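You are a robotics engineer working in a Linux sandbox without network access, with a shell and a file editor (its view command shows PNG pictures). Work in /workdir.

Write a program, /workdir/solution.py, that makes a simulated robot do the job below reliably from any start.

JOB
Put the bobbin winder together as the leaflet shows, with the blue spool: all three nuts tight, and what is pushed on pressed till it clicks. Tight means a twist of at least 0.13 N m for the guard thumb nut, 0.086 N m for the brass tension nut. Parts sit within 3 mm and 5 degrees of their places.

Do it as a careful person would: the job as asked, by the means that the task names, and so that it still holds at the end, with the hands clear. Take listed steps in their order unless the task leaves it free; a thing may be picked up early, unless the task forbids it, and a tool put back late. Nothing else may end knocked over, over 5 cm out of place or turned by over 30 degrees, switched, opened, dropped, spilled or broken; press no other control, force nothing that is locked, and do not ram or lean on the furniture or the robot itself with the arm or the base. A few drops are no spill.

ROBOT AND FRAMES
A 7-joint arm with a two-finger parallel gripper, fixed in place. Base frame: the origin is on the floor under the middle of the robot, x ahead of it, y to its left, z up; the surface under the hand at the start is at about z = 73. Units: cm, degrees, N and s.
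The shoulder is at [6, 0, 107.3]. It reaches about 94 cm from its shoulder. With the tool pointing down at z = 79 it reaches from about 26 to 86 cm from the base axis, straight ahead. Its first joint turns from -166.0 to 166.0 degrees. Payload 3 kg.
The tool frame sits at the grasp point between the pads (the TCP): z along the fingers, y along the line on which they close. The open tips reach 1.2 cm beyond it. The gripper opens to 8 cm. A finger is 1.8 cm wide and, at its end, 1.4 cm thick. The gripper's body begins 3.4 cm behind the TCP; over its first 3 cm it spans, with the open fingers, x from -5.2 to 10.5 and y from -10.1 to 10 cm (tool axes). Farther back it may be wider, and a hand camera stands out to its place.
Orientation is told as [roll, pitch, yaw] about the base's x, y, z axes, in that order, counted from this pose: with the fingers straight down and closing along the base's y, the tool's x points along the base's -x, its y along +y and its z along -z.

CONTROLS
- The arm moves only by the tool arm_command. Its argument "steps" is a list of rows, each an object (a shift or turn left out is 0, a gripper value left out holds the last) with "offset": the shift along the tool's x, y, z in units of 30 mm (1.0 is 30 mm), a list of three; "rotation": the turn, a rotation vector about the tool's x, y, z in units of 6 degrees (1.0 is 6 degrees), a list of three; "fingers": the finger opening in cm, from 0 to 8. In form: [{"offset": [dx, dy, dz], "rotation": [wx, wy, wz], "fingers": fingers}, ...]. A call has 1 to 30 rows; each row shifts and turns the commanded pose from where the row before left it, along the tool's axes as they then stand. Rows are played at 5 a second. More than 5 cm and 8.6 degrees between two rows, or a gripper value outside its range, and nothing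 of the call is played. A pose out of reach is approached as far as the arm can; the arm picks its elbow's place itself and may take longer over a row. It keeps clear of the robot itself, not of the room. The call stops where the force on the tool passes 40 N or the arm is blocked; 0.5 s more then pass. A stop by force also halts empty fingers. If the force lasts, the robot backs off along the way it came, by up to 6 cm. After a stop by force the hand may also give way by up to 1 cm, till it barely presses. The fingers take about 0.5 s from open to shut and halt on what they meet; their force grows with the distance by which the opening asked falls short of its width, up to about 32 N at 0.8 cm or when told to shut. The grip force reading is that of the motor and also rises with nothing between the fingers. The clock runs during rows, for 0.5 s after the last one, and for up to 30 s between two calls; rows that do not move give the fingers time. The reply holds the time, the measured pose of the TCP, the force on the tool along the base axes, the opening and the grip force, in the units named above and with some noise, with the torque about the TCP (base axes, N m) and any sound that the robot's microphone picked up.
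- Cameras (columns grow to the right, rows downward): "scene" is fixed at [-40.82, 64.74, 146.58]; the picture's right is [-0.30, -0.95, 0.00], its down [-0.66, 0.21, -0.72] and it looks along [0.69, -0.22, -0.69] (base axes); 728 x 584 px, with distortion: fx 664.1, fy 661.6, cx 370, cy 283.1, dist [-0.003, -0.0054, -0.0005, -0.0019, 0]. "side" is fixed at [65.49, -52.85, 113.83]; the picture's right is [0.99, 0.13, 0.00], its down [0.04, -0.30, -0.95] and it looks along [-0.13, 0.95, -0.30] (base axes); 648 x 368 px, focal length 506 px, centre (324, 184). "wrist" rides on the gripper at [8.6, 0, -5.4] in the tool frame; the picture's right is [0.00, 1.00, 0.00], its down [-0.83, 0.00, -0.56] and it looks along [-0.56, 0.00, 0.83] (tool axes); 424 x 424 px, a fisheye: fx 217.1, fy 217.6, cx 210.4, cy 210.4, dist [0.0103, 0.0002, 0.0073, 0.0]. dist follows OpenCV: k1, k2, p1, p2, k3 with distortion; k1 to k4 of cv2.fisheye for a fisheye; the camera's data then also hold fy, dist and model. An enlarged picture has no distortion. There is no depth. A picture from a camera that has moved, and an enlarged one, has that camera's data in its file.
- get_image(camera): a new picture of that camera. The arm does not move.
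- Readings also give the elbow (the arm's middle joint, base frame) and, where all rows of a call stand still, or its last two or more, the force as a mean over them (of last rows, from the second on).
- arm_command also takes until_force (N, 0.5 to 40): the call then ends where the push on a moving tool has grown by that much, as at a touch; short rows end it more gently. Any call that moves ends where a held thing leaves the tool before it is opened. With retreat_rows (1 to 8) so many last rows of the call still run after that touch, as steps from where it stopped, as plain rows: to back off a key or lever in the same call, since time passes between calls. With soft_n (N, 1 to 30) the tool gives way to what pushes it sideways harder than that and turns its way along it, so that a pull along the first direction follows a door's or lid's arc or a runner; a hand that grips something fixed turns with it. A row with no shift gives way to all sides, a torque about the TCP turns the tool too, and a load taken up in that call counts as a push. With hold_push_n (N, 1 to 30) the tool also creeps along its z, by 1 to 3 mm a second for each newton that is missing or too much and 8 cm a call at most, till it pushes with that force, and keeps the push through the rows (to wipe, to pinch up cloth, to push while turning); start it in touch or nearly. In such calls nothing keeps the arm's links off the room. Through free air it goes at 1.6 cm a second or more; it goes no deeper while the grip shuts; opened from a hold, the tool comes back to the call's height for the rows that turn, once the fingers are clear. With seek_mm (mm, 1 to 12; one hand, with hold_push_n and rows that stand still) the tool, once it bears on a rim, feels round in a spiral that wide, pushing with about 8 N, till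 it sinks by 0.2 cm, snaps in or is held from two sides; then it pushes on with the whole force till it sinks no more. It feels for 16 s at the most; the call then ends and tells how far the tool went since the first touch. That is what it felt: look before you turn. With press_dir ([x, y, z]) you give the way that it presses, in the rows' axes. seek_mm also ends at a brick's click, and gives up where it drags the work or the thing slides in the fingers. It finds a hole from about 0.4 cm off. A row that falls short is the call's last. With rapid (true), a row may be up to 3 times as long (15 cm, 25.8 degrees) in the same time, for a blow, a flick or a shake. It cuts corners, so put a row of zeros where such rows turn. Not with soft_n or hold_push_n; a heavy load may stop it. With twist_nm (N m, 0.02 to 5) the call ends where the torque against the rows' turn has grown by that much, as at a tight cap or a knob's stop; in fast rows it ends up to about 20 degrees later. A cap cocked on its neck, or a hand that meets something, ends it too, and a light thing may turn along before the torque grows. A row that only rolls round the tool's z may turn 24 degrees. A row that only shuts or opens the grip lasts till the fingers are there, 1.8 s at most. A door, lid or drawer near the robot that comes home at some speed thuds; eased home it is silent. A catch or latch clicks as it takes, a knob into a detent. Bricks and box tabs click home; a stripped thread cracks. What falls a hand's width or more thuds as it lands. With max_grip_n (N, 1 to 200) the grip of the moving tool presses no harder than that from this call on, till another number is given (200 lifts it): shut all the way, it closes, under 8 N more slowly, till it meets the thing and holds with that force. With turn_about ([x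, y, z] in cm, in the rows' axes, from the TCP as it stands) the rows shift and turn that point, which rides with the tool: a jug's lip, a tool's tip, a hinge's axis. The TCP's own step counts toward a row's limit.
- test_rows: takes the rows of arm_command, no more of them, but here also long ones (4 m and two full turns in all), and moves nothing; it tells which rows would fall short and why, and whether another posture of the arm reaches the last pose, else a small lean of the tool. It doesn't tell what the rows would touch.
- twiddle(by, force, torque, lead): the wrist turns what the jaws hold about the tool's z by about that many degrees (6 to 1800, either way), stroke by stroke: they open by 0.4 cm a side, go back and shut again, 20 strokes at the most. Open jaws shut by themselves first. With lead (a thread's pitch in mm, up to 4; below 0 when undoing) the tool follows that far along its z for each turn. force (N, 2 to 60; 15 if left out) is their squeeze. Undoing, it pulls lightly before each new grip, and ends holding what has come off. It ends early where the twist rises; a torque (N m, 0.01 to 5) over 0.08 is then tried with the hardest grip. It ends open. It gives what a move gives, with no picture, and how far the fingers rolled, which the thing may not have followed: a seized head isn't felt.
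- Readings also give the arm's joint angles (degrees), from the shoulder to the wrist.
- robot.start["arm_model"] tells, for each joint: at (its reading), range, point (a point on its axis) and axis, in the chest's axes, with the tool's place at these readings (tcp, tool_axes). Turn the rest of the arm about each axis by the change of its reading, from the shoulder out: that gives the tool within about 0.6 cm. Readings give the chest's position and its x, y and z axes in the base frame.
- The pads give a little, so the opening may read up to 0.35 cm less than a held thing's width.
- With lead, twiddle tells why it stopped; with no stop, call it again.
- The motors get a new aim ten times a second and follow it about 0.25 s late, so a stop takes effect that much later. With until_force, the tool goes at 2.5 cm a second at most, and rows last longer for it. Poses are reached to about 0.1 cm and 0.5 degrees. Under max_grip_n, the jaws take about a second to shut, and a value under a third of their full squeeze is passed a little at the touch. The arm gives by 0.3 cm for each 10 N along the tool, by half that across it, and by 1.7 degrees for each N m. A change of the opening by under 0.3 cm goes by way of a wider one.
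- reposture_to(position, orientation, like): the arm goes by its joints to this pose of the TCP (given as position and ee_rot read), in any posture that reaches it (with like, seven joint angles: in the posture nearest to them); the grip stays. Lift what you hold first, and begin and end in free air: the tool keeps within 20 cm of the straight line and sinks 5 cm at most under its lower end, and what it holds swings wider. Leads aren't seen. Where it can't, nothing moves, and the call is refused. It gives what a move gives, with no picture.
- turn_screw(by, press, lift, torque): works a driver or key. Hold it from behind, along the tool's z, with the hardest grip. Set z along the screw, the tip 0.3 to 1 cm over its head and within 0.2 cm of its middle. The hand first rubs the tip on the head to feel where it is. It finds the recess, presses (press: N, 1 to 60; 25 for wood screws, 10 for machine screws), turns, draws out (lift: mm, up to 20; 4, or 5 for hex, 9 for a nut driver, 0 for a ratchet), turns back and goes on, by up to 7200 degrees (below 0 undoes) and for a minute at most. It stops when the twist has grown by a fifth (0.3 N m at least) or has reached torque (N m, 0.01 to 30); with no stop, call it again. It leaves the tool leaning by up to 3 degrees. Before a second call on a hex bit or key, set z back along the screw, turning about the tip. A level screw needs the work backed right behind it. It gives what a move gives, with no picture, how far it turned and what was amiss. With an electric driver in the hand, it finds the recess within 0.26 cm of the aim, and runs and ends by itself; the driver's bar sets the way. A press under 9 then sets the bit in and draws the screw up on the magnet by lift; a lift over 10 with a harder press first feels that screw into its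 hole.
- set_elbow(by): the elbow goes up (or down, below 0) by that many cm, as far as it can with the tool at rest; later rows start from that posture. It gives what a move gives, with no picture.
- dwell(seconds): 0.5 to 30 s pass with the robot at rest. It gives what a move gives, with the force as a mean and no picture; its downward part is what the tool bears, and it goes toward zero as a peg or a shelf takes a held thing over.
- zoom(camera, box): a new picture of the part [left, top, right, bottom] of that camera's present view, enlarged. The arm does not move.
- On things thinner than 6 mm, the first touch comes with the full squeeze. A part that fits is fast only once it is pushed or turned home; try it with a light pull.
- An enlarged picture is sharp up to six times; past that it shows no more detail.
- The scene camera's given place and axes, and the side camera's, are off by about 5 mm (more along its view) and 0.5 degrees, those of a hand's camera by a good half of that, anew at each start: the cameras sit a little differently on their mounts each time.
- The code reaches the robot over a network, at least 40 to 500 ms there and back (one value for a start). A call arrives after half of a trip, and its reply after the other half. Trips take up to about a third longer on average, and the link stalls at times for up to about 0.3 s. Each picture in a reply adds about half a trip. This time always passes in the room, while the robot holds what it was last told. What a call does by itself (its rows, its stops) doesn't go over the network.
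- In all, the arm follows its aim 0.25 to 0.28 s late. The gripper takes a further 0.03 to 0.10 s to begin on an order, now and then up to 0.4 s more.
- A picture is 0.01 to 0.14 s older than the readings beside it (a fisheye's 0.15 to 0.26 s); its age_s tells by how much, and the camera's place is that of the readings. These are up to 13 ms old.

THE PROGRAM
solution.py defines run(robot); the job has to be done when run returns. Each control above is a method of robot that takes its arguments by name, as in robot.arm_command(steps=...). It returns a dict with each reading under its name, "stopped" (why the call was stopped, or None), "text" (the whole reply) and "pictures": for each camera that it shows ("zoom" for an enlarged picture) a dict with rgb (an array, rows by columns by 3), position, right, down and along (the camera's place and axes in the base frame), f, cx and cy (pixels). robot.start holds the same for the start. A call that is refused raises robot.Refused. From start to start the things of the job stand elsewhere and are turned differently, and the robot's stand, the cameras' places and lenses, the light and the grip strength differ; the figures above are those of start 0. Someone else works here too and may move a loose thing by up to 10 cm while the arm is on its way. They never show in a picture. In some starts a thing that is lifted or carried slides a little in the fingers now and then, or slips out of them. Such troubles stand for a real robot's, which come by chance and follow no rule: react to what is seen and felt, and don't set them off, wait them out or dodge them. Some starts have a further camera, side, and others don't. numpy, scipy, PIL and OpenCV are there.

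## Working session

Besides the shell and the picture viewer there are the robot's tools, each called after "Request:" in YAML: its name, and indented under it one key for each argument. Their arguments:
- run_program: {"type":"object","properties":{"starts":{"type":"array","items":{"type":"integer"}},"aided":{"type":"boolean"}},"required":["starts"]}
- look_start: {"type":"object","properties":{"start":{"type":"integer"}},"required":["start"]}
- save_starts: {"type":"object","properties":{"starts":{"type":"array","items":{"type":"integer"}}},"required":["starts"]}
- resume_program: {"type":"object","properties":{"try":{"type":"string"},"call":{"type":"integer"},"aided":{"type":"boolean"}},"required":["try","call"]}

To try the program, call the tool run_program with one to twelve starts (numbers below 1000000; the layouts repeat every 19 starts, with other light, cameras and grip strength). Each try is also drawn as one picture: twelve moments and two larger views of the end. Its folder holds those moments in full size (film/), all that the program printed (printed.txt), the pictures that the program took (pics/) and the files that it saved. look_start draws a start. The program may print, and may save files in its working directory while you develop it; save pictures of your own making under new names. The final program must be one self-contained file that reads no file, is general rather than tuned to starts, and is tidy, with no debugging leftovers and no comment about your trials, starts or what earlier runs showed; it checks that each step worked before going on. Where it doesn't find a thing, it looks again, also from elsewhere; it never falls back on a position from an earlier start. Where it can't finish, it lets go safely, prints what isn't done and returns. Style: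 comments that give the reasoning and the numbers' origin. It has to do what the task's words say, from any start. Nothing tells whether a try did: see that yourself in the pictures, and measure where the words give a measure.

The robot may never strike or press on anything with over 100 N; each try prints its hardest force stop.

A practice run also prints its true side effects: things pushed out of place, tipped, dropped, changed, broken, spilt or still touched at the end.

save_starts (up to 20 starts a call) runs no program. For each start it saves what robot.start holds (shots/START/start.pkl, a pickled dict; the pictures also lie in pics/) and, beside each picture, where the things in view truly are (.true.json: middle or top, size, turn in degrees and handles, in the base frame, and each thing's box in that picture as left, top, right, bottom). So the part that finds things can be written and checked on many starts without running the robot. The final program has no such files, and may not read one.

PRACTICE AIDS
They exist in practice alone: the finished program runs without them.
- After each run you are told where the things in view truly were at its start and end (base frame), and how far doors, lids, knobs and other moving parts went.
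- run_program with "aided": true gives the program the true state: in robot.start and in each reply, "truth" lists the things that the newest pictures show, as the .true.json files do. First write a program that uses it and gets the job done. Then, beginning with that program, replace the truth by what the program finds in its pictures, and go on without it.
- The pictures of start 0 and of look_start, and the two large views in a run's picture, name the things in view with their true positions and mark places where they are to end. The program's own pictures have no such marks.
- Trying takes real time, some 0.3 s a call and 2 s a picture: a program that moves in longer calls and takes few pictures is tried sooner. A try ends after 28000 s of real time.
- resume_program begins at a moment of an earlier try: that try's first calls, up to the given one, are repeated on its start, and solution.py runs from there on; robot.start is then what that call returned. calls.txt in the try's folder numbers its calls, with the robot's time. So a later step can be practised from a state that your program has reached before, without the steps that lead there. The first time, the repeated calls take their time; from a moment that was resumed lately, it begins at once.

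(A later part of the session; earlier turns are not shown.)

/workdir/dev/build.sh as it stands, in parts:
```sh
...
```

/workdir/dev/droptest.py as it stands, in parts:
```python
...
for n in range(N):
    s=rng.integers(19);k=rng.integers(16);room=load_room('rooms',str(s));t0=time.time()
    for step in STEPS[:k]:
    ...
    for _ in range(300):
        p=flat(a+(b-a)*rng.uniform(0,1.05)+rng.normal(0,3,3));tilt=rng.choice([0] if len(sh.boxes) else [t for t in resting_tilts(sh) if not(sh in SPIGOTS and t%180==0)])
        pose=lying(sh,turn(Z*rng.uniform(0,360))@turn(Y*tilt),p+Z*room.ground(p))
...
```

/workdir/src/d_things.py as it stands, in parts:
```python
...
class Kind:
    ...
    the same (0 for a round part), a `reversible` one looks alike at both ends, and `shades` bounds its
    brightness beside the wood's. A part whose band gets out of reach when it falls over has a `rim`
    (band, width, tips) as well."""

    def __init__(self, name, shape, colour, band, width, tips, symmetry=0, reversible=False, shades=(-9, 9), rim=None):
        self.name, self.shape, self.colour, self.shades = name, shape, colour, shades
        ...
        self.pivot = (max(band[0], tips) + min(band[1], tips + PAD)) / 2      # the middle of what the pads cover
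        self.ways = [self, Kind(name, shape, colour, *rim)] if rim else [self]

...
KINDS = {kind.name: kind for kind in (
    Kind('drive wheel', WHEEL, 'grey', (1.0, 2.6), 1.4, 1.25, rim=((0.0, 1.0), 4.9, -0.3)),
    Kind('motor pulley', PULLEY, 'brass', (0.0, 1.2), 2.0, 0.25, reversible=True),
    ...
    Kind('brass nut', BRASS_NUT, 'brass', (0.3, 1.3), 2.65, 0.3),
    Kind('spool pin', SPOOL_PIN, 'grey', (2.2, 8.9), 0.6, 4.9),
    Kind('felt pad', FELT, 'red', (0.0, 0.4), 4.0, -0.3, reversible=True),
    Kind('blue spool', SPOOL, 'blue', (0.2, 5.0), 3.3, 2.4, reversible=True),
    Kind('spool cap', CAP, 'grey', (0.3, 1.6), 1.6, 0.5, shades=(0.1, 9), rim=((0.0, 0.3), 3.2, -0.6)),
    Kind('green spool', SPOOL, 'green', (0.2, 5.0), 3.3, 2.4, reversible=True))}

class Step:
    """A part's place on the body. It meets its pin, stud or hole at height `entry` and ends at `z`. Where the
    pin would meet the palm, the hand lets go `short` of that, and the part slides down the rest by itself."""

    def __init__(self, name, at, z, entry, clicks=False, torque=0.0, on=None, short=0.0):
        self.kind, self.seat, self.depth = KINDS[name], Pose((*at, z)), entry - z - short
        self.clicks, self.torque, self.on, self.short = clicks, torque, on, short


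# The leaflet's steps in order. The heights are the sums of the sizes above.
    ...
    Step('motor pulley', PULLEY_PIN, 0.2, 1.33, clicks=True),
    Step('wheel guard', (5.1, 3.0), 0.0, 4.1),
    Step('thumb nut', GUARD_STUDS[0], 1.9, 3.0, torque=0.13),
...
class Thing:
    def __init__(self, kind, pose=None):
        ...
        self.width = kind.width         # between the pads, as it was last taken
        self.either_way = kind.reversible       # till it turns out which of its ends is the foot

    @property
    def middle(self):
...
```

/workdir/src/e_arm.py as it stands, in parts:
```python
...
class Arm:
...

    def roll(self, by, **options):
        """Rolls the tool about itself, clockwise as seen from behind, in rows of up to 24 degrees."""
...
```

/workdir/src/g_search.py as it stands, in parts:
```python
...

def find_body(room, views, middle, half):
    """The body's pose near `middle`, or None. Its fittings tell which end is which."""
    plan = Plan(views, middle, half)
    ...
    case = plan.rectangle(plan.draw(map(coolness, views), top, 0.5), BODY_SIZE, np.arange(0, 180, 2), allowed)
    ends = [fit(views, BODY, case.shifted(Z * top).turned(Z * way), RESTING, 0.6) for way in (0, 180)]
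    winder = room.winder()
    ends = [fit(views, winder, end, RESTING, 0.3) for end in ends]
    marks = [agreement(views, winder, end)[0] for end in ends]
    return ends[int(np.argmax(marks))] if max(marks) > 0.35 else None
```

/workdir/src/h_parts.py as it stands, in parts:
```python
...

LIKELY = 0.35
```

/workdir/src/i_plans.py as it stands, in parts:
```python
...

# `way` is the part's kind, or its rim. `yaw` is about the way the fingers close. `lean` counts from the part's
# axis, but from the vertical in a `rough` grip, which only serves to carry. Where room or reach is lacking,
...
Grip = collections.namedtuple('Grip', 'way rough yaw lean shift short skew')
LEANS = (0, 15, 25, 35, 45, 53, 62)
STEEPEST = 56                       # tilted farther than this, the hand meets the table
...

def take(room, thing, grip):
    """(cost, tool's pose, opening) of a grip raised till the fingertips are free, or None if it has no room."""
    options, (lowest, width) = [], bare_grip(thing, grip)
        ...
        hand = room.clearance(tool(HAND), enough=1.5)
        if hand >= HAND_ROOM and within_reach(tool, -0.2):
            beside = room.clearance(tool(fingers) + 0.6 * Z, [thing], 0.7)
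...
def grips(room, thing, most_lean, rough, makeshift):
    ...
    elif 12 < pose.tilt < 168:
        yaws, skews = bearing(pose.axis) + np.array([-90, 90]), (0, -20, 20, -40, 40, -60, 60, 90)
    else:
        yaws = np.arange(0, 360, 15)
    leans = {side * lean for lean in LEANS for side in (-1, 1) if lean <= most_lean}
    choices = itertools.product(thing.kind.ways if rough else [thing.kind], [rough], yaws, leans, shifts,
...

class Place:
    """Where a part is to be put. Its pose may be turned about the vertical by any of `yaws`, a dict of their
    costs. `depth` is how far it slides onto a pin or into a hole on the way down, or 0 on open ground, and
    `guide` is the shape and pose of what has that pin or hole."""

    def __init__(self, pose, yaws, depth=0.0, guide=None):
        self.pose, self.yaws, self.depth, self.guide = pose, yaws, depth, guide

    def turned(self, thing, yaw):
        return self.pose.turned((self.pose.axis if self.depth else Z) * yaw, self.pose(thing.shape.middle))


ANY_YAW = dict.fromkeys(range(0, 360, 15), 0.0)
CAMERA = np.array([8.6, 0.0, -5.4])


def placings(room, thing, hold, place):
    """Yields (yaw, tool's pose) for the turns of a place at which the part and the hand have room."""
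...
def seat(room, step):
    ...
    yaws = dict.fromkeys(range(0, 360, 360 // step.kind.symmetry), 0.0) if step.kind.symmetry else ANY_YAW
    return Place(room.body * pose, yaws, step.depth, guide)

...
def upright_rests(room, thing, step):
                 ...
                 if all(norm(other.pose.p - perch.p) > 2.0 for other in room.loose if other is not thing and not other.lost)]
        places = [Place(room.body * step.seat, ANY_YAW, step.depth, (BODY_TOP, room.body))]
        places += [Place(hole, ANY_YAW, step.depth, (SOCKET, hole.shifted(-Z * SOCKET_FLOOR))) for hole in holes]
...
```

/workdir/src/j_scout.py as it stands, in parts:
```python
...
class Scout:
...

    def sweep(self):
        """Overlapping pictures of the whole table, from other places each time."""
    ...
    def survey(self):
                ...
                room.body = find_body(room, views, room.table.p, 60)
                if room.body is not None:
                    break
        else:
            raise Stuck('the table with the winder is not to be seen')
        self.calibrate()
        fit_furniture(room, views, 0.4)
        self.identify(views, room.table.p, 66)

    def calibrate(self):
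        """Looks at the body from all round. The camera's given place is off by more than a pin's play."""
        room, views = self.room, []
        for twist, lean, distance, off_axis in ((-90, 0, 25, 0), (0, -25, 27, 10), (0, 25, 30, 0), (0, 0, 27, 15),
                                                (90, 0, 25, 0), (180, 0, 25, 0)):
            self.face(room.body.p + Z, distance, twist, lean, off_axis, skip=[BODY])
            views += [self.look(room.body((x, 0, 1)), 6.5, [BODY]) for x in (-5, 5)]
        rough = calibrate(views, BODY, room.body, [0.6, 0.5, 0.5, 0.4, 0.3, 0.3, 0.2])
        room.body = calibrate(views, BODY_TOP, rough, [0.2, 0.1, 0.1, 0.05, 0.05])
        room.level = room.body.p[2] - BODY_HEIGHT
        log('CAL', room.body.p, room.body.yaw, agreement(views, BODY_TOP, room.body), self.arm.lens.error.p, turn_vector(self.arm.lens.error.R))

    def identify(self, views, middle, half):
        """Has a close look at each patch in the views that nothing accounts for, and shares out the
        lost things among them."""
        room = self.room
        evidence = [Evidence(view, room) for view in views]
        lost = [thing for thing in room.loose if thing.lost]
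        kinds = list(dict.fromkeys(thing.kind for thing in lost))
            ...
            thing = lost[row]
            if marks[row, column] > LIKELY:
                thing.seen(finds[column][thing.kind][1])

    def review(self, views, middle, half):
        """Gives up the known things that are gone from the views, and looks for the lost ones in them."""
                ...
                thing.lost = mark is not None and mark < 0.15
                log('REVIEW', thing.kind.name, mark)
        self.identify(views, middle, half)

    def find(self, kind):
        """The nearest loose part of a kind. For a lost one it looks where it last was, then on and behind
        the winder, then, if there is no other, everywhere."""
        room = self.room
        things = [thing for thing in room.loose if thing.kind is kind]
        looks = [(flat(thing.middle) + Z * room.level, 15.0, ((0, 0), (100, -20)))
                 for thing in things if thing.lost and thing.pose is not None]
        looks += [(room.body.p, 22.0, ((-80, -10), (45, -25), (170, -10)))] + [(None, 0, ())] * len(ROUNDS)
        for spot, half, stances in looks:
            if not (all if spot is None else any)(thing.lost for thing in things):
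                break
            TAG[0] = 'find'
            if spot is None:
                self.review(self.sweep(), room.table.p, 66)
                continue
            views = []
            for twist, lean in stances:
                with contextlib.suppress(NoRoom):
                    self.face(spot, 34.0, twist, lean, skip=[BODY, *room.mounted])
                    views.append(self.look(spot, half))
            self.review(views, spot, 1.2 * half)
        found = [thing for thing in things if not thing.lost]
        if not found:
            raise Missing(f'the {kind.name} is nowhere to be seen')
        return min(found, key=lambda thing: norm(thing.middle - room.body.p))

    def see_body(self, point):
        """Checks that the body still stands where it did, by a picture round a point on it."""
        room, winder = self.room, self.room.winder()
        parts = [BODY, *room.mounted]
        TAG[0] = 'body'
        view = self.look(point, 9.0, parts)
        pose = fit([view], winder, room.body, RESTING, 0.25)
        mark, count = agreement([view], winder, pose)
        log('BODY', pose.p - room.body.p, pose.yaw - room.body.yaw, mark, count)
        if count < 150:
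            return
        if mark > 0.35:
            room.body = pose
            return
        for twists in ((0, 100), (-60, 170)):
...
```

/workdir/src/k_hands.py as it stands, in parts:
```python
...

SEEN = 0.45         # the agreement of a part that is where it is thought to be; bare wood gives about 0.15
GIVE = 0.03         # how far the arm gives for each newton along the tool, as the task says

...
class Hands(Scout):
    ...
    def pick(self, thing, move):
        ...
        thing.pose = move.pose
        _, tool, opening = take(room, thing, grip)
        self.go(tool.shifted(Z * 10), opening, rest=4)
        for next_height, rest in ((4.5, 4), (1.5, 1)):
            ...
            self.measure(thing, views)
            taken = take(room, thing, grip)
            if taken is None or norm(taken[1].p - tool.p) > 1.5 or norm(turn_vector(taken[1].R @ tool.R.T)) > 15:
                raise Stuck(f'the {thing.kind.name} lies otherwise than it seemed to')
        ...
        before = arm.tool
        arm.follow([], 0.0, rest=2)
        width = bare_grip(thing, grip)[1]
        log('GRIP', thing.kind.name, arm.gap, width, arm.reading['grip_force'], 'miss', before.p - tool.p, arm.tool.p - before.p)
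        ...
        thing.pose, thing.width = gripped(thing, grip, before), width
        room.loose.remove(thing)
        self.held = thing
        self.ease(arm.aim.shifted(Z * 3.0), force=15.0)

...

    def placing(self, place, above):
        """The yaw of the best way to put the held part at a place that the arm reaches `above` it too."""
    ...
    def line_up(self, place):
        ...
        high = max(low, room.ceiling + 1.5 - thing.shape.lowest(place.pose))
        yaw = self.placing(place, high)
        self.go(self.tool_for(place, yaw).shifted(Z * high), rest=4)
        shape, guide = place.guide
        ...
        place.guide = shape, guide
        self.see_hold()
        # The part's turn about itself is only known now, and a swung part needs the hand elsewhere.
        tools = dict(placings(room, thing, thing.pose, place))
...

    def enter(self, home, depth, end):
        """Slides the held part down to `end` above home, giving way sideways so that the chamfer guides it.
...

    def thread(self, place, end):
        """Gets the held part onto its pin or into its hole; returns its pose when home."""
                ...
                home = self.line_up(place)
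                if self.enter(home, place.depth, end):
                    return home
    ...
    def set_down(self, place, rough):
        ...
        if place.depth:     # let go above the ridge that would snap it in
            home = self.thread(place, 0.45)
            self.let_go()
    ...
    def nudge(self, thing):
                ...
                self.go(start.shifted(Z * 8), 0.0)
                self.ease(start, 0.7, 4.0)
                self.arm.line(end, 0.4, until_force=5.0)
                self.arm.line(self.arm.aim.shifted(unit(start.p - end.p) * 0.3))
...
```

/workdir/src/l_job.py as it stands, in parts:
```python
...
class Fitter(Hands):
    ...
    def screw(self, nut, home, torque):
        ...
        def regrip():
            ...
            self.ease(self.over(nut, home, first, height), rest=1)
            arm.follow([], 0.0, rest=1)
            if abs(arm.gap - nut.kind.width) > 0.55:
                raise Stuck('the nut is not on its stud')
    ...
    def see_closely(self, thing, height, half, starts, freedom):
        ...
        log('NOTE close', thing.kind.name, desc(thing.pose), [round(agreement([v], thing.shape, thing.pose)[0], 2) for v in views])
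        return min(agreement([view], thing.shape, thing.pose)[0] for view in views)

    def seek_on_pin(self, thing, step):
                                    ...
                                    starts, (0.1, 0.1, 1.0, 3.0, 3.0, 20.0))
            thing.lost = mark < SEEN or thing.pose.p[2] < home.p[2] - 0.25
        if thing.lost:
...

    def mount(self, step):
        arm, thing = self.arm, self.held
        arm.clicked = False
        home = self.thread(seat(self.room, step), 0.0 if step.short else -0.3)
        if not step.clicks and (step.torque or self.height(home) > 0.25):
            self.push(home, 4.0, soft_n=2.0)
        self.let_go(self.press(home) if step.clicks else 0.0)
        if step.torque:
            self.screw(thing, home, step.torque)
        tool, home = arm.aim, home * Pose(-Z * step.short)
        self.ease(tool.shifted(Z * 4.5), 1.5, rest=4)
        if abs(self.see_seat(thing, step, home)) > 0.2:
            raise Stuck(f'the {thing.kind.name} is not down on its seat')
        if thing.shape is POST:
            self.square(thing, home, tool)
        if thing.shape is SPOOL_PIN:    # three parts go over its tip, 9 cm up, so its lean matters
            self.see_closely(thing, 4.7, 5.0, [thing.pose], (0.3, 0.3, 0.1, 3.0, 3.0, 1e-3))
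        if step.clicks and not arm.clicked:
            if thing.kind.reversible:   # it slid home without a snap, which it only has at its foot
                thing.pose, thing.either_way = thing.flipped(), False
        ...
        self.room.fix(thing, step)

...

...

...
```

```bash
cd /workdir; cat > /tmp/e2.py <<'E'
exec(open('/workdir/dev/ed.py').read())
# ---- things
sub('src/d_things.py','''A part whose band gets out of reach when it falls over has a `rim`
    (band, width, tips) as well."""''','''A part whose band may get out of reach when it falls over has `others`,
    further (band, width, tips) to carry it by."""''')
sub('src/d_things.py','shades=(-9, 9), rim=None):','shades=(-9, 9), others=()):')
sub('src/d_things.py','self.ways = [self, Kind(name, shape, colour, *rim)] if rim else [self]','self.ways = [self, *(Kind(name, shape, colour, *other) for other in others)]')
sub('src/d_things.py','rim=((0.0, 1.0), 4.9, -0.3))','others=[((0.0, 1.0), 4.9, -0.3)])')
sub('src/d_things.py','rim=((0.0, 0.3), 3.2, -0.6))','others=[((0.0, 0.3), 3.2, -0.6)])')
sub('src/d_things.py',"(2.2, 8.9), 0.6, 4.9),","""(2.2, 8.9), 0.6, 4.9,
         others=[((1.2, 2.06), 1.78, 0.7), ((2.2, 8.9), 0.6, 2.6), ((2.2, 8.9), 0.6, 7.2)]),""")
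sub('src/d_things.py','''    pin would meet the palm, the hand lets go `short` of that, and the part slides down the rest by itself."""

    def __init__(self, name, at, z, entry, clicks=False, torque=0.0, on=None, short=0.0):
        self.kind, self.seat, self.depth = KINDS[name], Pose((*at, z)), entry - z - short
''','''    pin would meet the palm, the hand lets go `short` of that, and the part slides down the rest by itself.
    The guard is hollow, so its holes meet the studs `later` than its rim passes the spindle."""

    def __init__(self, name, at, z, entry, clicks=False, torque=0.0, on=None, short=0.0, later=0.0):
        self.kind, self.seat, self.depth = KINDS[name], Pose((*at, z)), entry - z - short
        self.caught = self.depth - later - CHAMFER
''')
sub('src/d_things.py','class Step:','''CHAMFER = 0.3       # a part that is this far past the tip of its pin can no longer miss it


class Step:''')
sub('src/d_things.py',"(5.1, 3.0), 0.0, 4.1),","(5.1, 3.0), 0.0, 4.1, later=2.8),")
sub('src/d_things.py','''is the foot
''','''is the foot
        self.fast = False               # it has clicked or been tightened since it was last taken
''')
# ---- arm
sub('src/e_arm.py','''    def roll(self''','''    def shut(self, rest=2):
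        """Shuts the fingers. The jolt of their touch may stop the call, which leaves them slack."""
        if self.follow([], 0.0, rest):
            self.follow([], 0.0, rest)

    def roll(self''')
# ---- plans
sub('src/i_plans.py',"`way` is the part's kind, or its rim.","`way` is the part's kind, or one of its other ways.")
sub('src/i_plans.py','LEANS = (0, 15,','LEANS = (0, 7, 15,')
sub('src/i_plans.py','''def take(room, thing, grip):
    """(cost, tool's pose, opening) of a grip raised till the fingertips are free, or None if it has no room."""''','''def take(room, thing, grip, hand_room=HAND_ROOM):
    """(cost, tool's pose, opening) of a grip raised till the fingertips are free, or None if it has no room."""''')
sub('src/i_plans.py','if hand >= HAND_ROOM and within_reach(tool, -0.2):','if hand >= hand_room and within_reach(tool, -0.2):')
sub('src/i_plans.py','''        yaws, skews = bearing(pose.axis) + np.array([-90, 90]), (0, -20, 20, -40, 40, -60, 60, 90)
''','''        yaws, skews = bearing(pose.axis) + np.array([-90, 90]), (0, -20, 20, -40, 40, -60, 60, 90)
        if thing.shape is SPOOL_PIN:    # as it swings square between the pads, it would lever the winder aside
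            skews = [0]
''')
cut('src/i_plans.py','class Place:','    def turned(self, thing, yaw):','''class Place:
    """Where a part is to be put. Its pose may be turned about the vertical by any of `yaws`, a dict of their
    costs. `depth` is how far it slides onto a pin or into a hole on the way down, or 0 on open ground, and
    `guide` is the shape and pose of what has that pin or hole. A place on the winder is told with the
    pose of its `body`."""

    def __init__(self, pose, yaws, depth=0.0, guide=None, body=None):
        self.pose, self.yaws, self.depth, self.guide, self.body = pose, yaws, depth, guide, body

    def move(self, motion):
        self.pose, self.guide = motion * self.pose, (self.guide[0], motion * self.guide[1])

    def follow(self, body):
        self.move(body * self.body.inverse())
        self.body = body

''')
sub('src/i_plans.py','return Place(room.body * pose, yaws, step.depth, guide)','return Place(room.body * pose, yaws, step.depth, guide, room.body)')
sub('src/i_plans.py','step.depth, (BODY_TOP, room.body))]','step.depth, (BODY_TOP, room.body), room.body)]')
# ---- search
sub('src/g_search.py','''def find_body(room, views, middle, half):
    """The body's pose near `middle`, or None. Its fittings tell which end is which."""''','''def find_body(room, views, middle, half, last=()):
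    """The body's pose near `middle`, or None. Its fittings tell which end is which. Where it was `last` is tried too."""''')
sub('src/g_search.py','''    ends = [fit(views, BODY, case.shifted(Z * top).turned(Z * way), RESTING, 0.6) for way in (0, 180)]
    winder = room.winder()
    ends = [fit(views, winder, end, RESTING, 0.3) for end in ends]
    marks = [agreement(views, winder, end)[0] for end in ends]
    return ends[int(np.argmax(marks))] if max(marks) > 0.35 else None''','''    starts = [case.shifted(Z * top).turned(Z * way) for way in (0, 180)]
    starts += [pose.turned(Z * by) for pose in last for by in (0, -4, 4)]
    winder = room.winder()
    poses = [fit(views, winder, fit(views, BODY, start, RESTING, 0.6), RESTING, 0.3) for start in starts]
    marks = [agreement(views, winder, pose)[0] for pose in poses]
    return poses[int(np.argmax(marks))] if max(marks) > 0.35 else None''')
# ---- scout
sub('src/j_scout.py','''    def sweep(self):''','''    def look_round(self, point, half, distance, stances, skip, off_axis=0.0):
        """Pictures of a point from those of the stances (twist, lean) that the room allows."""
        views = []
        for twist, lean in stances:
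            with contextlib.suppress(NoRoom):
                self.face(point, distance, twist, lean, off_axis, skip)
                views.append(self.look(point, half, skip))
        return views

    def sweep(self):''')
sub('src/j_scout.py','''                if room.body is not None:
                    break
        else:
            raise Stuck('the table with the winder is not to be seen')
        self.calibrate()
''','''                if room.body is not None and self.calibrate():
                    break
        else:
            raise Stuck('the table with the winder is not to be seen')
''')
cut('src/j_scout.py','    def calibrate(self):','    def identify(','''    def calibrate(self):
        """Looks at the body from all round, since the camera's given place is off by more than a pin's play.
        Says whether all the pictures then agree, which they don't if the body was moved meanwhile."""
        room, pairs = self.room, []
        for twist, lean, distance, off_axis in ((-90, 0, 25, 0), (0, -25, 27, 10), (0, 25, 30, 0), (0, 0, 27, 15),
                                                (90, 0, 25, 0), (180, 0, 25, 0)):
            self.face(room.body.p + Z, distance, twist, lean, off_axis, skip=[BODY])
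            pairs.append([self.look(room.body((x, 0, 1)), 6.5, [BODY]) for x in (-5, 5)])
        views = sum(pairs, [])
        pose = calibrate(views, BODY_TOP, calibrate(views, BODY, room.body, (1.0, 0.7, 0.5, 0.3)), (0.3, 0.2, 0.1, 0.05))
        log('CAL', pose.p, pose.yaw, agreement(views, BODY_TOP, pose), self.arm.lens.error.p, turn_vector(self.arm.lens.error.R))
        if min(agreement(pair, BODY_TOP, pose)[0] for pair in pairs) < SEEN:
            self.arm.lens.error = Pose()
            return False
        room.body, room.level = pose, pose.p[2] - BODY_HEIGHT
        return True

''')
sub('src/j_scout.py','def identify(self, views, middle, half):','def identify(self, views, middle, half, least=LIKELY):')
sub('src/j_scout.py','''lost things among them."""''','''lost things among those that are like them by `least`."""''')
sub('src/j_scout.py','if marks[row, column] > LIKELY:','if marks[row, column] > least:')
sub('src/j_scout.py','def review(self, views, middle, half):','def review(self, views, middle, half, least):')
sub('src/j_scout.py','''                log('REVIEW', thing.kind.name, mark)
        self.identify(views, middle, half)''','''                log('REVIEW', thing.kind.name, mark)
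        self.identify(views, middle, half, least)''')
cut('src/j_scout.py','    def find(self, kind):',None,'''    def find(self, kind):
        """The nearest loose part of a kind. For a lost one it looks where it last was, then on and behind
        the winder, then, if there is no other, everywhere. A doubtful likeness only counts the second time round."""
        room = self.room
        things = [thing for thing in room.loose if thing.kind is kind]
        looks = [(flat(thing.middle) + Z * room.level, 15.0, ((0, 0), (100, -20)))
                 for thing in things if thing.lost and thing.pose is not None]
        looks += [(room.body.p, 22.0, ((-80, -10), (45, -25), (170, -10))), (None, 66.0, ())]
        for least, (spot, half, stances) in [*itertools.product((SEEN, LIKELY), looks), (LIKELY, looks[-1])]:
            if not (all if spot is None or least < SEEN else any)(thing.lost for thing in things):
                break
            TAG[0] = 'find'
            if spot is None:
                self.review(self.sweep(), room.table.p, half, least)
            else:
                self.review(self.look_round(spot, half, 34.0, stances, [BODY, *room.mounted]), spot, 1.2 * half, least)
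        found = [thing for thing in things if not thing.lost]
        if not found:
            raise Missing(f'the {kind.name} is nowhere to be seen')
        return min(found, key=lambda thing: norm(thing.middle - room.body.p))

    def see_body(self, point):
        """Whether the body still stands where it did, by a picture round a point on it. In its place it
        gives an agreement of 0.6 to 0.8; a fit to the wrong edges gives up to 0.55."""
        room, winder = self.room, self.room.winder()
        TAG[0] = 'body'
        view = self.look(point, 9.0, [BODY, *room.mounted])
        pose = fit([view], winder, room.body, RESTING, 0.25)
        mark, count = agreement([view], winder, pose)
        log('BODY', pose.p - room.body.p, pose.yaw - room.body.yaw, mark, count)
        if count < 250:     # most of it is hidden, as behind the guard, so what was known is the better guess
            return count < 60 or (mark > 0.5 and norm(pose.p - room.body.p) < 0.2)
        if mark > 0.58:
            room.body = pose
        return mark > 0.58

    def locate_body(self):
        """Finds the body anew, looking past what the hand holds."""
        room = self.room
        for stances in (((0, 0), (100, 0)), ((-60, 0), (170, 0))):
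            TAG[0] = 'locate'
            views = self.look_round(room.body.p, 20.0, 36.0, stances, [BODY, *room.mounted], 20.0)
            pose = find_body(room, views, room.body.p, 30, [room.body]) if views else None
            log('NOTE locate', pose and (pose.p - room.body.p, pose.yaw - room.body.yaw))
            if pose is not None:
                room.body = pose
                return

    def check_body(self):
        """A mishap may have shifted the body, and then nothing near it would be recognised."""
        def stands():
            self.face(self.room.body.p, 24.0, skip=[BODY, *self.room.mounted])
            return self.see_body(self.room.body.p)

        with contextlib.suppress(NoRoom):
            if not stands():
                self.locate_body()
                stands()


''')
sub('src/k_hands.py',"SEEN = 0.45         # the agreement of a part that is where it is thought to be; bare wood gives about 0.15\n","")
sub('src/h_parts.py','LIKELY = 0.35\n','''SEEN = 0.45         # the agreement or likeness of a part that is where it is thought to be; bare wood gives about 0.15
LIKELY = 0.35       # the likeness of one that is partly hidden, but now and then of a board's edge too
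''')
# ---- hands
sub('src/k_hands.py','''        _, tool, opening = take(room, thing, grip)
        self.go''','''        _, tool, opening = take(room, thing, grip)
        self.go''')
sub('src/k_hands.py','taken = take(room, thing, grip)\n','taken = take(room, thing, grip, HAND_ROOM / 2)     # or a tight fit would come and go with the noise\n')
sub('src/k_hands.py','''        arm.follow([], 0.0, rest=2)
        width = bare''','''        arm.shut()
        width = bare''')
sub('src/k_hands.py','''        room.loose.remove(thing)
        self.held = thing
''','''        room.loose.remove(thing)
        self.held, thing.fast = thing, False
''')
cut('src/k_hands.py',"        yaw = self.placing(place, high)\n","        self.see_hold()\n        # The part's turn",'''
        def approach():
            yaw = self.placing(place, high)
            self.go(self.tool_for(place, yaw).shifted(Z * high), rest=4)
            return yaw, place.body is None or self.see_body(place.pose.p)

        yaw, stands = approach()
        if not stands:
            self.locate_body()
            place.follow(room.body)
            yaw, stands = approach()
        if place.body is not None:
            place.follow(room.body)
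        self.ease(self.tool_for(place, yaw).shifted(Z * low), 1.5, rest=4)
        if not self.see_guide(place) and not stands:
            raise Stuck('the winder is not to be seen')
''')
sub('src/k_hands.py','''    def placing(self''','''    def see_guide(self, place):
        """Corrects a place by a picture of its pin or hole. Says whether that was to be seen."""
        shape, guide = place.guide
        TAG[0] = 'guide'
        view = self.look(place.pose(Z * (place.depth - 0.5)), 7.0 if self.held.kind.symmetry == 1 else 2.5, [BODY])
        view.blockers = [blocker for blocker in view.blockers if blocker[0] is not shape]
        seen = fit([view], shape, guide, (0.3, 0.3, 1e-4, 1e-3, 1e-3, 1e-3), 0.4 if shape is SOCKET else 0.15)
        mark, count = agreement([view], shape, seen)
        log('GUIDE', seen.p - guide.p, mark, count)
        if count < 20 or mark < LIKELY:
            return False
        place.move(Pose(seen.p - guide.p))
        return True

    def placing(self''')
cut('src/k_hands.py','    def enter(self','    def thread(','''    def enter(self, home, depth, caught, end):
        """Slides the held part down to `end` above home, giving way sideways so that the chamfer guides it.
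        Says whether it got below the height `caught`."""
        arm = self.arm

        def slide():
            goal = arm.aim.shifted(home.axis * (end - self.height(home)))
            arm.line(goal, 0.1 if depth < 2 else 0.2, until_force=3.0, soft_n=2.0)
            log('SLIDE', self.height(home))
            return self.height(home) < caught

        if slide():
            return True
        self.push(home, 4.0, soft_n=2.0)
        if self.height(home) > caught:
            self.push(home, 4.0, 2, seek_mm=3.0)
        return self.height(home) < caught and (self.height(home) < end + 1.0 or slide())

''')
sub('src/k_hands.py','def thread(self, place, end):','def thread(self, place, caught, end):')
sub('src/k_hands.py','if self.enter(home, place.depth, end):','if self.enter(home, place.depth, caught, end):')
sub('src/k_hands.py','self.thread(place, 0.45)','self.thread(place, place.depth - CHAMFER, 0.45)')
sub('src/k_hands.py','''                self.ease(start, 0.7, 4.0)
''','''                self.ease(start.shifted(Z * 1.0), force=4.0)
                self.ease(start, 0.2, 4.0)
''')
# ---- job
sub('src/l_job.py','self.thread(seat(self.room, step), 0.0','self.thread(seat(self.room, step), step.caught, 0.0')
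sub('src/l_job.py','''            arm.follow([], 0.0, rest=1)
            if abs(arm.gap''','''            arm.shut(1)
            if abs(arm.gap''')
sub('src/l_job.py','''            arm.follow([], 0.0, rest=1)
            arm.line(arm.aim.turned''','''            arm.shut(1)
            arm.line(arm.aim.turned''')
E
python3 /tmp/e2.py; grep -n "" src/l_job.py | sed -n '84,100p'
```

```text
84:        """How far a part that was let go stands above its seat. Raises Stuck if it isn't on its pin at all."""
85:        shape = thing.shape
86:        TAG[0] = 'seat'
87:        view = self.look(home(shape.middle), shape.size + 1.2, [thing])
88:        starts = [home.shifted(home.axis * height) for height in np.arange(0, step.depth + step.short + 0.2, 0.3)]
89:        mark, pose = best_fit([view], shape, starts, (0.03, 0.03, 1.0, 1e-3, 1e-3, 20.0), 0.2)
90:        log('SEAT', thing.kind.name, home.local(pose.p), wrap(pose.yaw - home.yaw), mark)
91:        thing.pose, thing.lost = pose, mark < SEEN or home.local(pose.p)[2] < -0.25     # that is the part under it
92:        if thing.lost:
93:            raise Stuck(f'the {thing.kind.name} is not on its pin')
94:        return home.local(pose.p)[2]
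95:
96:    def see_closely(self, thing, height, half, starts, freedom):
97:        """Measures a part on the winder from two sides, by pictures round the point at a height on its
98:        axis. Returns their agreement."""
99:        point, views = thing.pose(Z * height), []
100:        for twist in (0, 90):
```

```bash
cd /workdir; cat > /tmp/e3.py <<'E'
exec(open('/workdir/dev/ed.py').read())
J='src/l_job.py'
sub(J,'return min(agreement([view], thing.shape, thing.pose)[0] for view in views)','return np.mean([agreement([view], thing.shape, thing.pose)[0] for view in views])')
sub(J,'thing.lost = mark < SEEN or thing.pose.p[2] < home.p[2] - 0.25','thing.lost = mark < 0.53 or thing.pose.p[2] < home.p[2] - 0.25      # the bare fittings give up to 0.46')
cut(J,'    def mount(self','    def within_range','''    def mount(self, step):
        arm, thing = self.arm, self.held
        arm.clicked = False
        home = self.thread(seat(self.room, step), step.caught, 0.0 if step.short else -0.3)
        if not step.clicks and (step.torque or self.height(home) > 0.25):
            self.push(home, 4.0, soft_n=2.0)
        self.let_go(self.press(home) if step.clicks else 0.0)
        thing.fast = arm.clicked
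        self.finish(thing, step, home * Pose(-Z * step.short))

    def screw_on(self, nut, step):
        """Goes back to a nut whose thread has caught."""
        home = self.room.body * step.seat
        tool = self.over(nut, home, self.free_twists(nut, home)[1], home.local(nut.pose.p)[2])
        self.go(tool.shifted(Z * 4.5), nut.kind.width + RELEASE)
        self.ease(tool, rest=1)
        self.finish(nut, step, home)

    def finish(self, thing, step, home):
        """With the fingers open round a part on its pin: tightens a nut, backs off and checks the result."""
        if step.torque:
            self.screw(thing, home, step.torque)
            thing.fast = True
        tool = self.arm.aim
        self.ease(tool.shifted(Z * 4.5), 1.5, rest=4)
        if abs(self.see_seat(thing, step, home)) > 0.2:
            raise Stuck(f'the {thing.kind.name} is not down on its seat')
        if step.clicks and not thing.fast:
            if thing.kind.reversible:   # it slid home without a snap, which it only has at its foot
                thing.pose, thing.either_way = thing.flipped(), False
            raise Stuck(f'the {thing.kind.name} did not click')
        if thing.shape is POST:
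            self.square(thing, home, tool)
        if thing.shape is SPOOL_PIN:    # three parts go over its tip, 9 cm up, so its lean matters
            self.see_closely(thing, 4.7, 5.0, [thing.pose], (0.3, 0.3, 0.1, 3.0, 3.0, 1e-3))
        self.room.fix(thing, step)

''')
cut(J,'    def seated(self','                move = best_move','''    def seated(self, thing, step, within=0.2):
        """Whether a part that is out of the fingers sits on its seat, or `within` some cm of it."""
        home, symmetry = self.room.body * step.seat, thing.kind.symmetry
        tilt = min(thing.pose.tilt, 180 - thing.pose.tilt) if thing.kind.reversible else thing.pose.tilt
        return (norm(thing.middle - home(thing.shape.middle)) < within and tilt < 15 * within
                and not (symmetry and abs(wrap(thing.pose.yaw - home.yaw, 0.0, 360 / symmetry)) > 3.0))

    def do(self, step):
        regripped = baffled = False
        for attempts_left in range(ATTEMPTS)[::-1]:
            try:
                lost = [thing for thing in self.room.loose if thing.kind is step.kind and thing.lost and thing.pose is not None]
                if lost:
                    self.check_body()
                for thing in lost:
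                    if norm(flat(thing.middle - self.room.body(step.seat.p))) < 8.0:
                        self.seek_on_pin(thing, step)
                thing = self.find(step.kind)
                if self.seated(thing, step) and (thing.fast or not (step.clicks or step.torque)):
                    return self.room.fix(thing, step)
                if step.torque and self.seated(thing, step, 0.45):      # a pull would lift the winder
                    return self.screw_on(thing, step)
''')
E
python3 /tmp/e3.py; sed -i "s/pose = calibrate(views, BODY_TOP, calibrate(views, BODY, room.body, (1.0, 0.7, 0.5, 0.3)), (0.3, 0.2, 0.1, 0.05))/rough = calibrate(views, BODY, room.body, (1.0, 0.7, 0.5, 0.3))\n        pose = calibrate(views, BODY_TOP, rough, (0.3, 0.2, 0.1, 0.05))/" src/j_scout.py; dev/build.sh dev/hooks.py; (python3 dev/plantest.py 0 1 2 3 4 5 6 7 8 9 > /tmp/p0 &  python3 dev/plantest.py 10 11 12 13 14 15 16 17 18 > /tmp/p1; wait); cat /tmp/p0 /tmp/p1 | cut -c1-330; for s in 6 11 13; do python3 - <<E
import pickle
for f in ('runs/rooms/$s.pkl',): r=pickle.load(open(f,'rb'));print(r['body'][0])
E
done; python3 - <<'E'
import pickle
for s in (23,34,35,36,37):
    print(s%19,pickle.load(open(f'/workdir/runs/023_start{s}/room0.pkl','rb'))['body'][0].round(1),pickle.load(open(f'/workdir/runs/rooms/{s%19}.pkl','rb'))['body'][0].round(1))
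E
```

```text
2576 solution.py
0 3s seats r<=67 brass nut [r63 t33 L-35 ->rest t0]; blue spool [r60 t90 L45 ->rest t0]
1 3s seats r<=63 bobbin [r43 t27 L-25 ->rest t0]; blue spool [r61 t90 L45 ->rest t0 TW 32 221]
2 3s seats r<=54 drive wheel [r70 t11 L7 ->rest t0]; guide post [r67 t90 L-62 ->rest t0]
3 2s seats r<=63 
4 4s seats r<=63 drive wheel [r89 t0 L-45 ->rest t0]; guide post [r72 t90 L-62 ->rest t0]; bobbin [r85 t25 L-53 ->rest t0 TW 223 -8]
5 3s seats r<=64 wheel guard [r56 t0 L0 TW 12 -115]; guide post [r57 t90 L62 narrow ->rest t0]; spring [r87 t0 L25 ->rest t0]; spool cap [r71 t19 L-45 ->rest t0]
6 2s seats r<=68 wheel guard [r83 t5 L15 sh-5.0 TW 61 -109]; guide post [r70 t90 L62 ->rest t0]
7 3s seats r<=62 guide post [r62 t90 L0 ->rest t90] [r57 t90 L-62 ->rest t0]; spring [r87 t0 L-35 ->rest t0]; blue spool [r78 t90 L45 ->rest t0]
8 2s seats r<=64 wheel guard [r82 t0 L7 sh-2.5]; guide post [r58 t90 L0 ->rest t90] [r59 t90 L62 ->rest t0 TW 131 207]
9 2s seats r<=72 guide post [r85 t90 L-62 ->rest t0]
10 3s seats r<=60 guide post [r61 t90 L62 ->rest t0 TW 43 203]; spool cap [r53 t28 L-25 ->rest t0]
11 4s seats r<=75 wheel guard [r87 t0 L-35 sh-5.0 sk-15 ->rest t0]; guide post [r86 t90 L25 sk60 short ->rest t90 TW -9 -106] [r71 t90 L-53 ->rest t0]; bobbin [r88 t0 L-35 ->rest t0]; spool cap [r81 t23 L35 ->rest t0]
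12 2s seats r<=57 guide post [r62 t90 L62 ->rest t0 TW 44 204]
13 2s seats r<=64 guide post [r50 t90 L62 ->rest t0]
14 2s seats r<=70 thumb nut [r85 t41 L25 ->rest t28 TW 55 -116] [r66 t28 L-25 ->rest t0]
15 3s seats r<=75 wheel guard [r77 t6 L7 TW 3 -110]; speed knob [r62 t25 L-25 ->rest t0]; bobbin [r73 t27 L25 ->rest t0]; brass nut [r85 t0 L25 narrow ->rest t0]
16 2s seats r<=60 wheel guard [r59 t0 L0 TW -5 -107]; guide post [r45 t90 L62 ->rest t0]
17 2s seats r<=77 guide post [r74 t90 L-62 ->rest t0]
18 2s seats r<=64 thumb nut [r66 t21 L15 ->rest t0]; guide post [r56 t90 L62 ->rest t0]
[52.48816821 44.02320732 77.57659492]
[60.20708243 43.85520759 77.21703981]
[39.21268958 50.20780594 77.13721952]
4 [48.7 40.1 77.3] [48.7 40.  77.1]
15 [44.5 57.  77.3] [44.4 57.  77.4]
16 [32.6 47.  77.3] [32.3 47.  76.9]
17 [52.4 56.2 77.2] [52.4 56.2 76.9]
18 [46.1 44.7 77.2] [46.4 44.6 76.9]
```

```bash
cd /workdir; sed -i 's/k=rng.integers(16);/k=int(os.environ["K"]) if "K" in os.environ else rng.integers(16);/; s/rng.normal(0,3,3))/rng.normal(0,float(os.environ.get("SD",3)),3))/' dev/droptest.py; (K=12 SD=6 timeout 550 python3 dev/droptest.py 1 60 > /tmp/d0 & K=12 SD=6 timeout 550 python3 dev/droptest.py 2 60 > /tmp/d1; wait); cat /tmp/d0 /tmp/d1 | cut -c1-200
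```

```text
8 12 spool pin table [-17.9   2.7  -3.5]  (nudge None 4s) NOPLAN r74 tilt95 4s
11 12 spool pin table [ 1.9 12.  -3.5]  (nudge [3.9 1.  0. ] 11s) NOPLAN r58 tilt95 16s
15 12 spool pin table [-9.7  7.8 -3.5]  (nudge None 4s) NOPLAN r79 tilt95 5s
12 12 spool pin table [12.4  6.6 -3.5]  (nudge None 2s) NOPLAN r43 tilt95 4s
8 12 spool pin table [ -2.8 -12.2  -3.5]  (nudge [ 0. -4.  0.] 12s) NOPLAN r62 tilt95 29s
4 12 spool pin table [-17.    4.6  -3.5]  (nudge [-2.  -3.5  0. ] 1s) [t95 RL-7 ->t95] [t95 L62 ->t0] [t0 L0] 18s
13 12 spool pin table [-14.9  -3.7  -3.5]  (nudge [-0. -4.  0.] 3s) [t95 RL0 ->t95] [t95 L62 ->t0] [t0 L0] 5s
10 12 spool pin table [-15.3  -3.6  -3.5]  (nudge None 8s) NOPLAN r67 tilt95 9s
13 12 spool pin table [-13.8  -3.6  -3.5]  (nudge [-0. -4.  0.] 2s) [t95 L62 ->t0] [t0 L0] 3s
2 12 spool pin table [-18.3   4.3  -3.5]  (nudge [ 3.5  2.  -0. ] 5s) [t95 RL0 ->t95] [t95 L62 ->t0] [t0 L0] 9s
1 12 spool pin table [-4.7  9.  -3.5]  (nudge [-7. -0.  0.] 8s) [t95 RL0 ->t95] [t95 L62 ->t0] [t0 L0] 12s
1 12 spool pin table [-10.   -7.7  -3.5]  (nudge [-4. -0.  0.] 3s) [t95 L62 ->t0] [t0 L0] 5s
16 12 spool pin table [-16.1 -11.9  -3.5]  (nudge [0. 7. 0.] 5s) [t95 RL-7 ->t95] [t95 L-62 ->t0] [t0 L0] 7s
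2 12 spool pin table [ -0.8 -12.7  -3.5]  (nudge [-3.5 -2.   0. ] 4s) NOPLAN r51 tilt95 52s
{'table': 7, 'body': 0} {'table': 54, 'body': 6}
4 12 spool pin table [-17.8   5.8  -3.5]  (nudge [ 1.  -3.9 -0. ] 0s) NOPLAN r65 tilt95 38s
8 12 spool pin table [  2.6 -12.   -3.5]  (nudge [ 3.9 -1.  -0. ] 16s) [t95 RL15 ->t95] [t95 L62 ->t0] [t0 L0] 18s
9 12 spool pin table [ 2.5 13.  -3.5]  (nudge [-4.  0.  0.] 9s) [t95 RL0 ->t95] [t95 L62 ->t0] [t0 L0] 17s
18 12 spool pin table [-15.9  16.3  -3.5]  (nudge [ 3.5 -2.   0. ] 8s) [t95 RL-7 ->t95] [t95 L62 ->t0] [t0 L0] 9s
11 12 spool pin table [ 2.8  9.  -3.5]  (nudge None 11s) NOPLAN r61 tilt95 13s
4 12 spool pin table [-29.7   3.   -2.7]  (nudge [ 1.8 -6.8 -0. ] 0s) [t95 L62 ->t0] [t0 L0] 18s
4 12 spool pin table [-20.3   2.1  -3.5]  (nudge [  2.8 -10.6  -0. ] 5s) [t95 RL0 ->t95] [t95 L62 ->t0] [t0 L0] 7s
5 12 spool pin table [-8.7 -8.5 -3.5]  (nudge [-4.  0.  0.] 9s) [t95 L62 ->t0] [t0 L0] 11s
2 12 spool pin body [-7.6  3.3  0.7]  (nudge [-3.5 -2.   0. ] 4s) NOPLAN r56 tilt95 53s
11 12 spool pin table [ 1.7 13.3 -3.5]  (nudge [-4. -0. -0.] 14s) [t95 RL0 ->t95] [t95 L-62 ->t0] [t0 L0] 15s
2 12 spool pin table [ -1.9 -12.7  -3.5]  (nudge [-0. -4.  0.] 18s) [t95 RL0 ->t95] [t95 L62 ->t0] [t0 L0] 20s
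11 12 spool pin table [ 0.6 11.  -3.5]  (nudge [7. 0. 0.] 18s) [t95 RL-25 ->t95] [t95 L62 ->t0] [t0 L0] 21s
8 12 spool pin table [  1.2 -15.8  -3.5]  (nudge [ 3.5 -2.  -0. ] 6s) [t95 RL0 ->t95] [t95 L62 ->t0] [t0 L0] 37s
9 12 spool pin table [-3.8 11.9 -3.5]  (nudge [-3.9  1.   0. ] 2s) [t95 RL0 ->t95] [t95 L-62 ->t0] [t0 L0] 22s
15 12 spool pin table [-12.9  11.8  -3.5]  (nudge None 6s) NOPLAN r84 tilt95 6s
14 12 spool pin table [-8.2 -8.8 -3.5]  (nudge None 11s) NOPLAN r53 tilt95 13s
7 12 spool pin body [-6.1  1.7  0.7]  (nudge [-1.  -3.9 -0. ] 3s) NOPLAN r44 tilt95 22s
15 12 spool pin table [-13.5   6.8  -3.5]  (nudge None 0s) NOPLAN r80 tilt95 1s
{'table': 5, 'body': 2} {'table': 54, 'body': 6}
```

```bash
cd /workdir && ls && ls runs | tail -20 && wc -l src/*.py solution.py && cat dev/build.sh && cat dev/hooks.py
```

```text
__pycache__
dev
pics
runs
shots
solution.py
src
start0
019_start7
019_start8
020_start1
020_start10
020_start11
020_start13
020_start14
020_start6
020_start9
021_start6
022_start0
023_start11
023_start13
023_start23
023_start34
023_start35
023_start36
023_start37
023_start6
rooms
   123 src/a_geometry.py
   149 src/b_shapes.py
   273 src/c_vision.py
   160 src/d_things.py
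   179 src/e_arm.py
   141 src/f_room.py
   109 src/g_search.py
   281 src/h_parts.py
   340 src/i_plans.py
   242 src/j_scout.py
   274 src/k_hands.py
   254 src/l_job.py
  2576 solution.py
  5101 total
#!/bin/bash
# usage: build.sh [extra files...]
cd /workdir; cat src/*.py "$@" > solution.py; python3 -m py_compile solution.py && wc -l solution.py


# ---- development hooks (not in the final program) ----
import pickle, time, os, sys
from PIL import Image
np.set_printoptions(precision=2, suppress=True, linewidth=200)
_T0 = time.time()
def log(*a):
    with open('log.txt', 'a') as f: f.write(' '.join(str(round(x, 2)) if isinstance(x, float) else str(x) for x in a) + '\n')
_N = [0]
def _wrap_arm():
    call0, look0, init0 = Arm.command, Arm.look, Arm.__init__
    def init(self, robot):
        init0(self, robot)
        pickle.dump({k: v for k, v in robot.start.items() if k != 'pictures'} | {'pictures': {'wrist': robot.start['pictures'].get('wrist')}}, open('start.pkl', 'wb'))
    def call(self, rows, **a):
        stopped = call0(self, rows, **a); r = self.reading; a = dict(steps=rows, **a); control = 'mv'
        _N[0] += 1
        known = ('stops so far', 't', 'position', 'ee_rot', 'ft_force', 'wrist_torque', 'finger_gap', 'grip_force', 'joint angles', 'elbow', 'chest', 'joints allow')
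        extra = [l for l in r['text'].split('\n') if not l.startswith(tuple(k + (':' if k not in ('chest', 'joints allow') else '') for k in known))]
        b = {k: (len(v) if k == 'steps' else (round(v, 2) if isinstance(v, float) else v)) for k, v in a.items()}
        f = [s['fingers'] for s in a.get('steps', []) if 'fingers' in s]
        log('   #%d t=%.0f' % (_N[0], r['t']), control.replace('arm_command', 'mv'), b, ('f=%.2f' % f[0]) if f else '', r['position'], r['ee_rot'], 'F', r['ft_force'], 'gap', r['finger_gap'], r['grip_force'], extra or '')
        return stopped
    def look(self, point, half):
        box = self.lens.box((self.tool * self.lens.mount).local(point), half)
        r = self.robot.zoom(camera='wrist', box=box); p = r['pictures']['zoom']
        _N[0] += 1
        v = View(p, self.lens, self.gap); v.n = _N[0]
        os.makedirs('v', exist_ok=True)
        pickle.dump(dict(p, rgb=cv2.imencode('.png', p['rgb'])[1], gap=self.gap, point=np.array(point), half=half, truth=r.get('truth'), tag=TAG[0], wood=self.lens.wood,
                         error=(self.lens.error.p, self.lens.error.R), given=(self.lens.given.p, self.lens.given.R)), open('v/%04d.pkl' % _N[0], 'wb'))
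        log('   #%d look' % _N[0], TAG[0], np.array(point), half)
        return v
    reaches0 = Arm.reaches
    def reaches(self, poses):
        _N[0] += 1; r = reaches0(self, poses); log('   #%d test' % _N[0], r, poses[-1].p); return r
    Arm.command, Arm.look, Arm.__init__, Arm.reaches = call, look, init, reaches
TAG = ['']
_wrap_arm()

def desc(p): return '%s tilt %.1f yaw %.1f' % (np.round(p.p, 2), p.tilt, p.yaw)
def save_room(room, name='room'):
    P = lambda p: None if p is None else (p.p, p.R)
    pickle.dump(dict(n=_N[0], level=room.level, table=P(room.table), leaflet=P(room.leaflet), body=P(room.body), boards=[P(b) for b in room.boards],
                     loose=[(t.kind.name, P(t.pose), t.lost) for t in room.loose], mounted=[(t.kind.name, P(t.pose)) for t in room.mounted]), open(name + '.pkl', 'wb'))
def save_state(f, done):
    log('STEP', done, STEPS[done].kind.name, 'call', _N[0], 't', f.arm.reading['t'], 'cpu', time.process_time())
    save_room(f.room, 'room%d' % done)
    L = f.arm.lens
    pickle.dump(dict(given=(L.given.p, L.given.R), error=(L.error.p, L.error.R), wood=L.wood, data=L.data, side=L.side, facing=f.facing, rounds=f.rounds), open('lens.pkl', 'wb'))
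```

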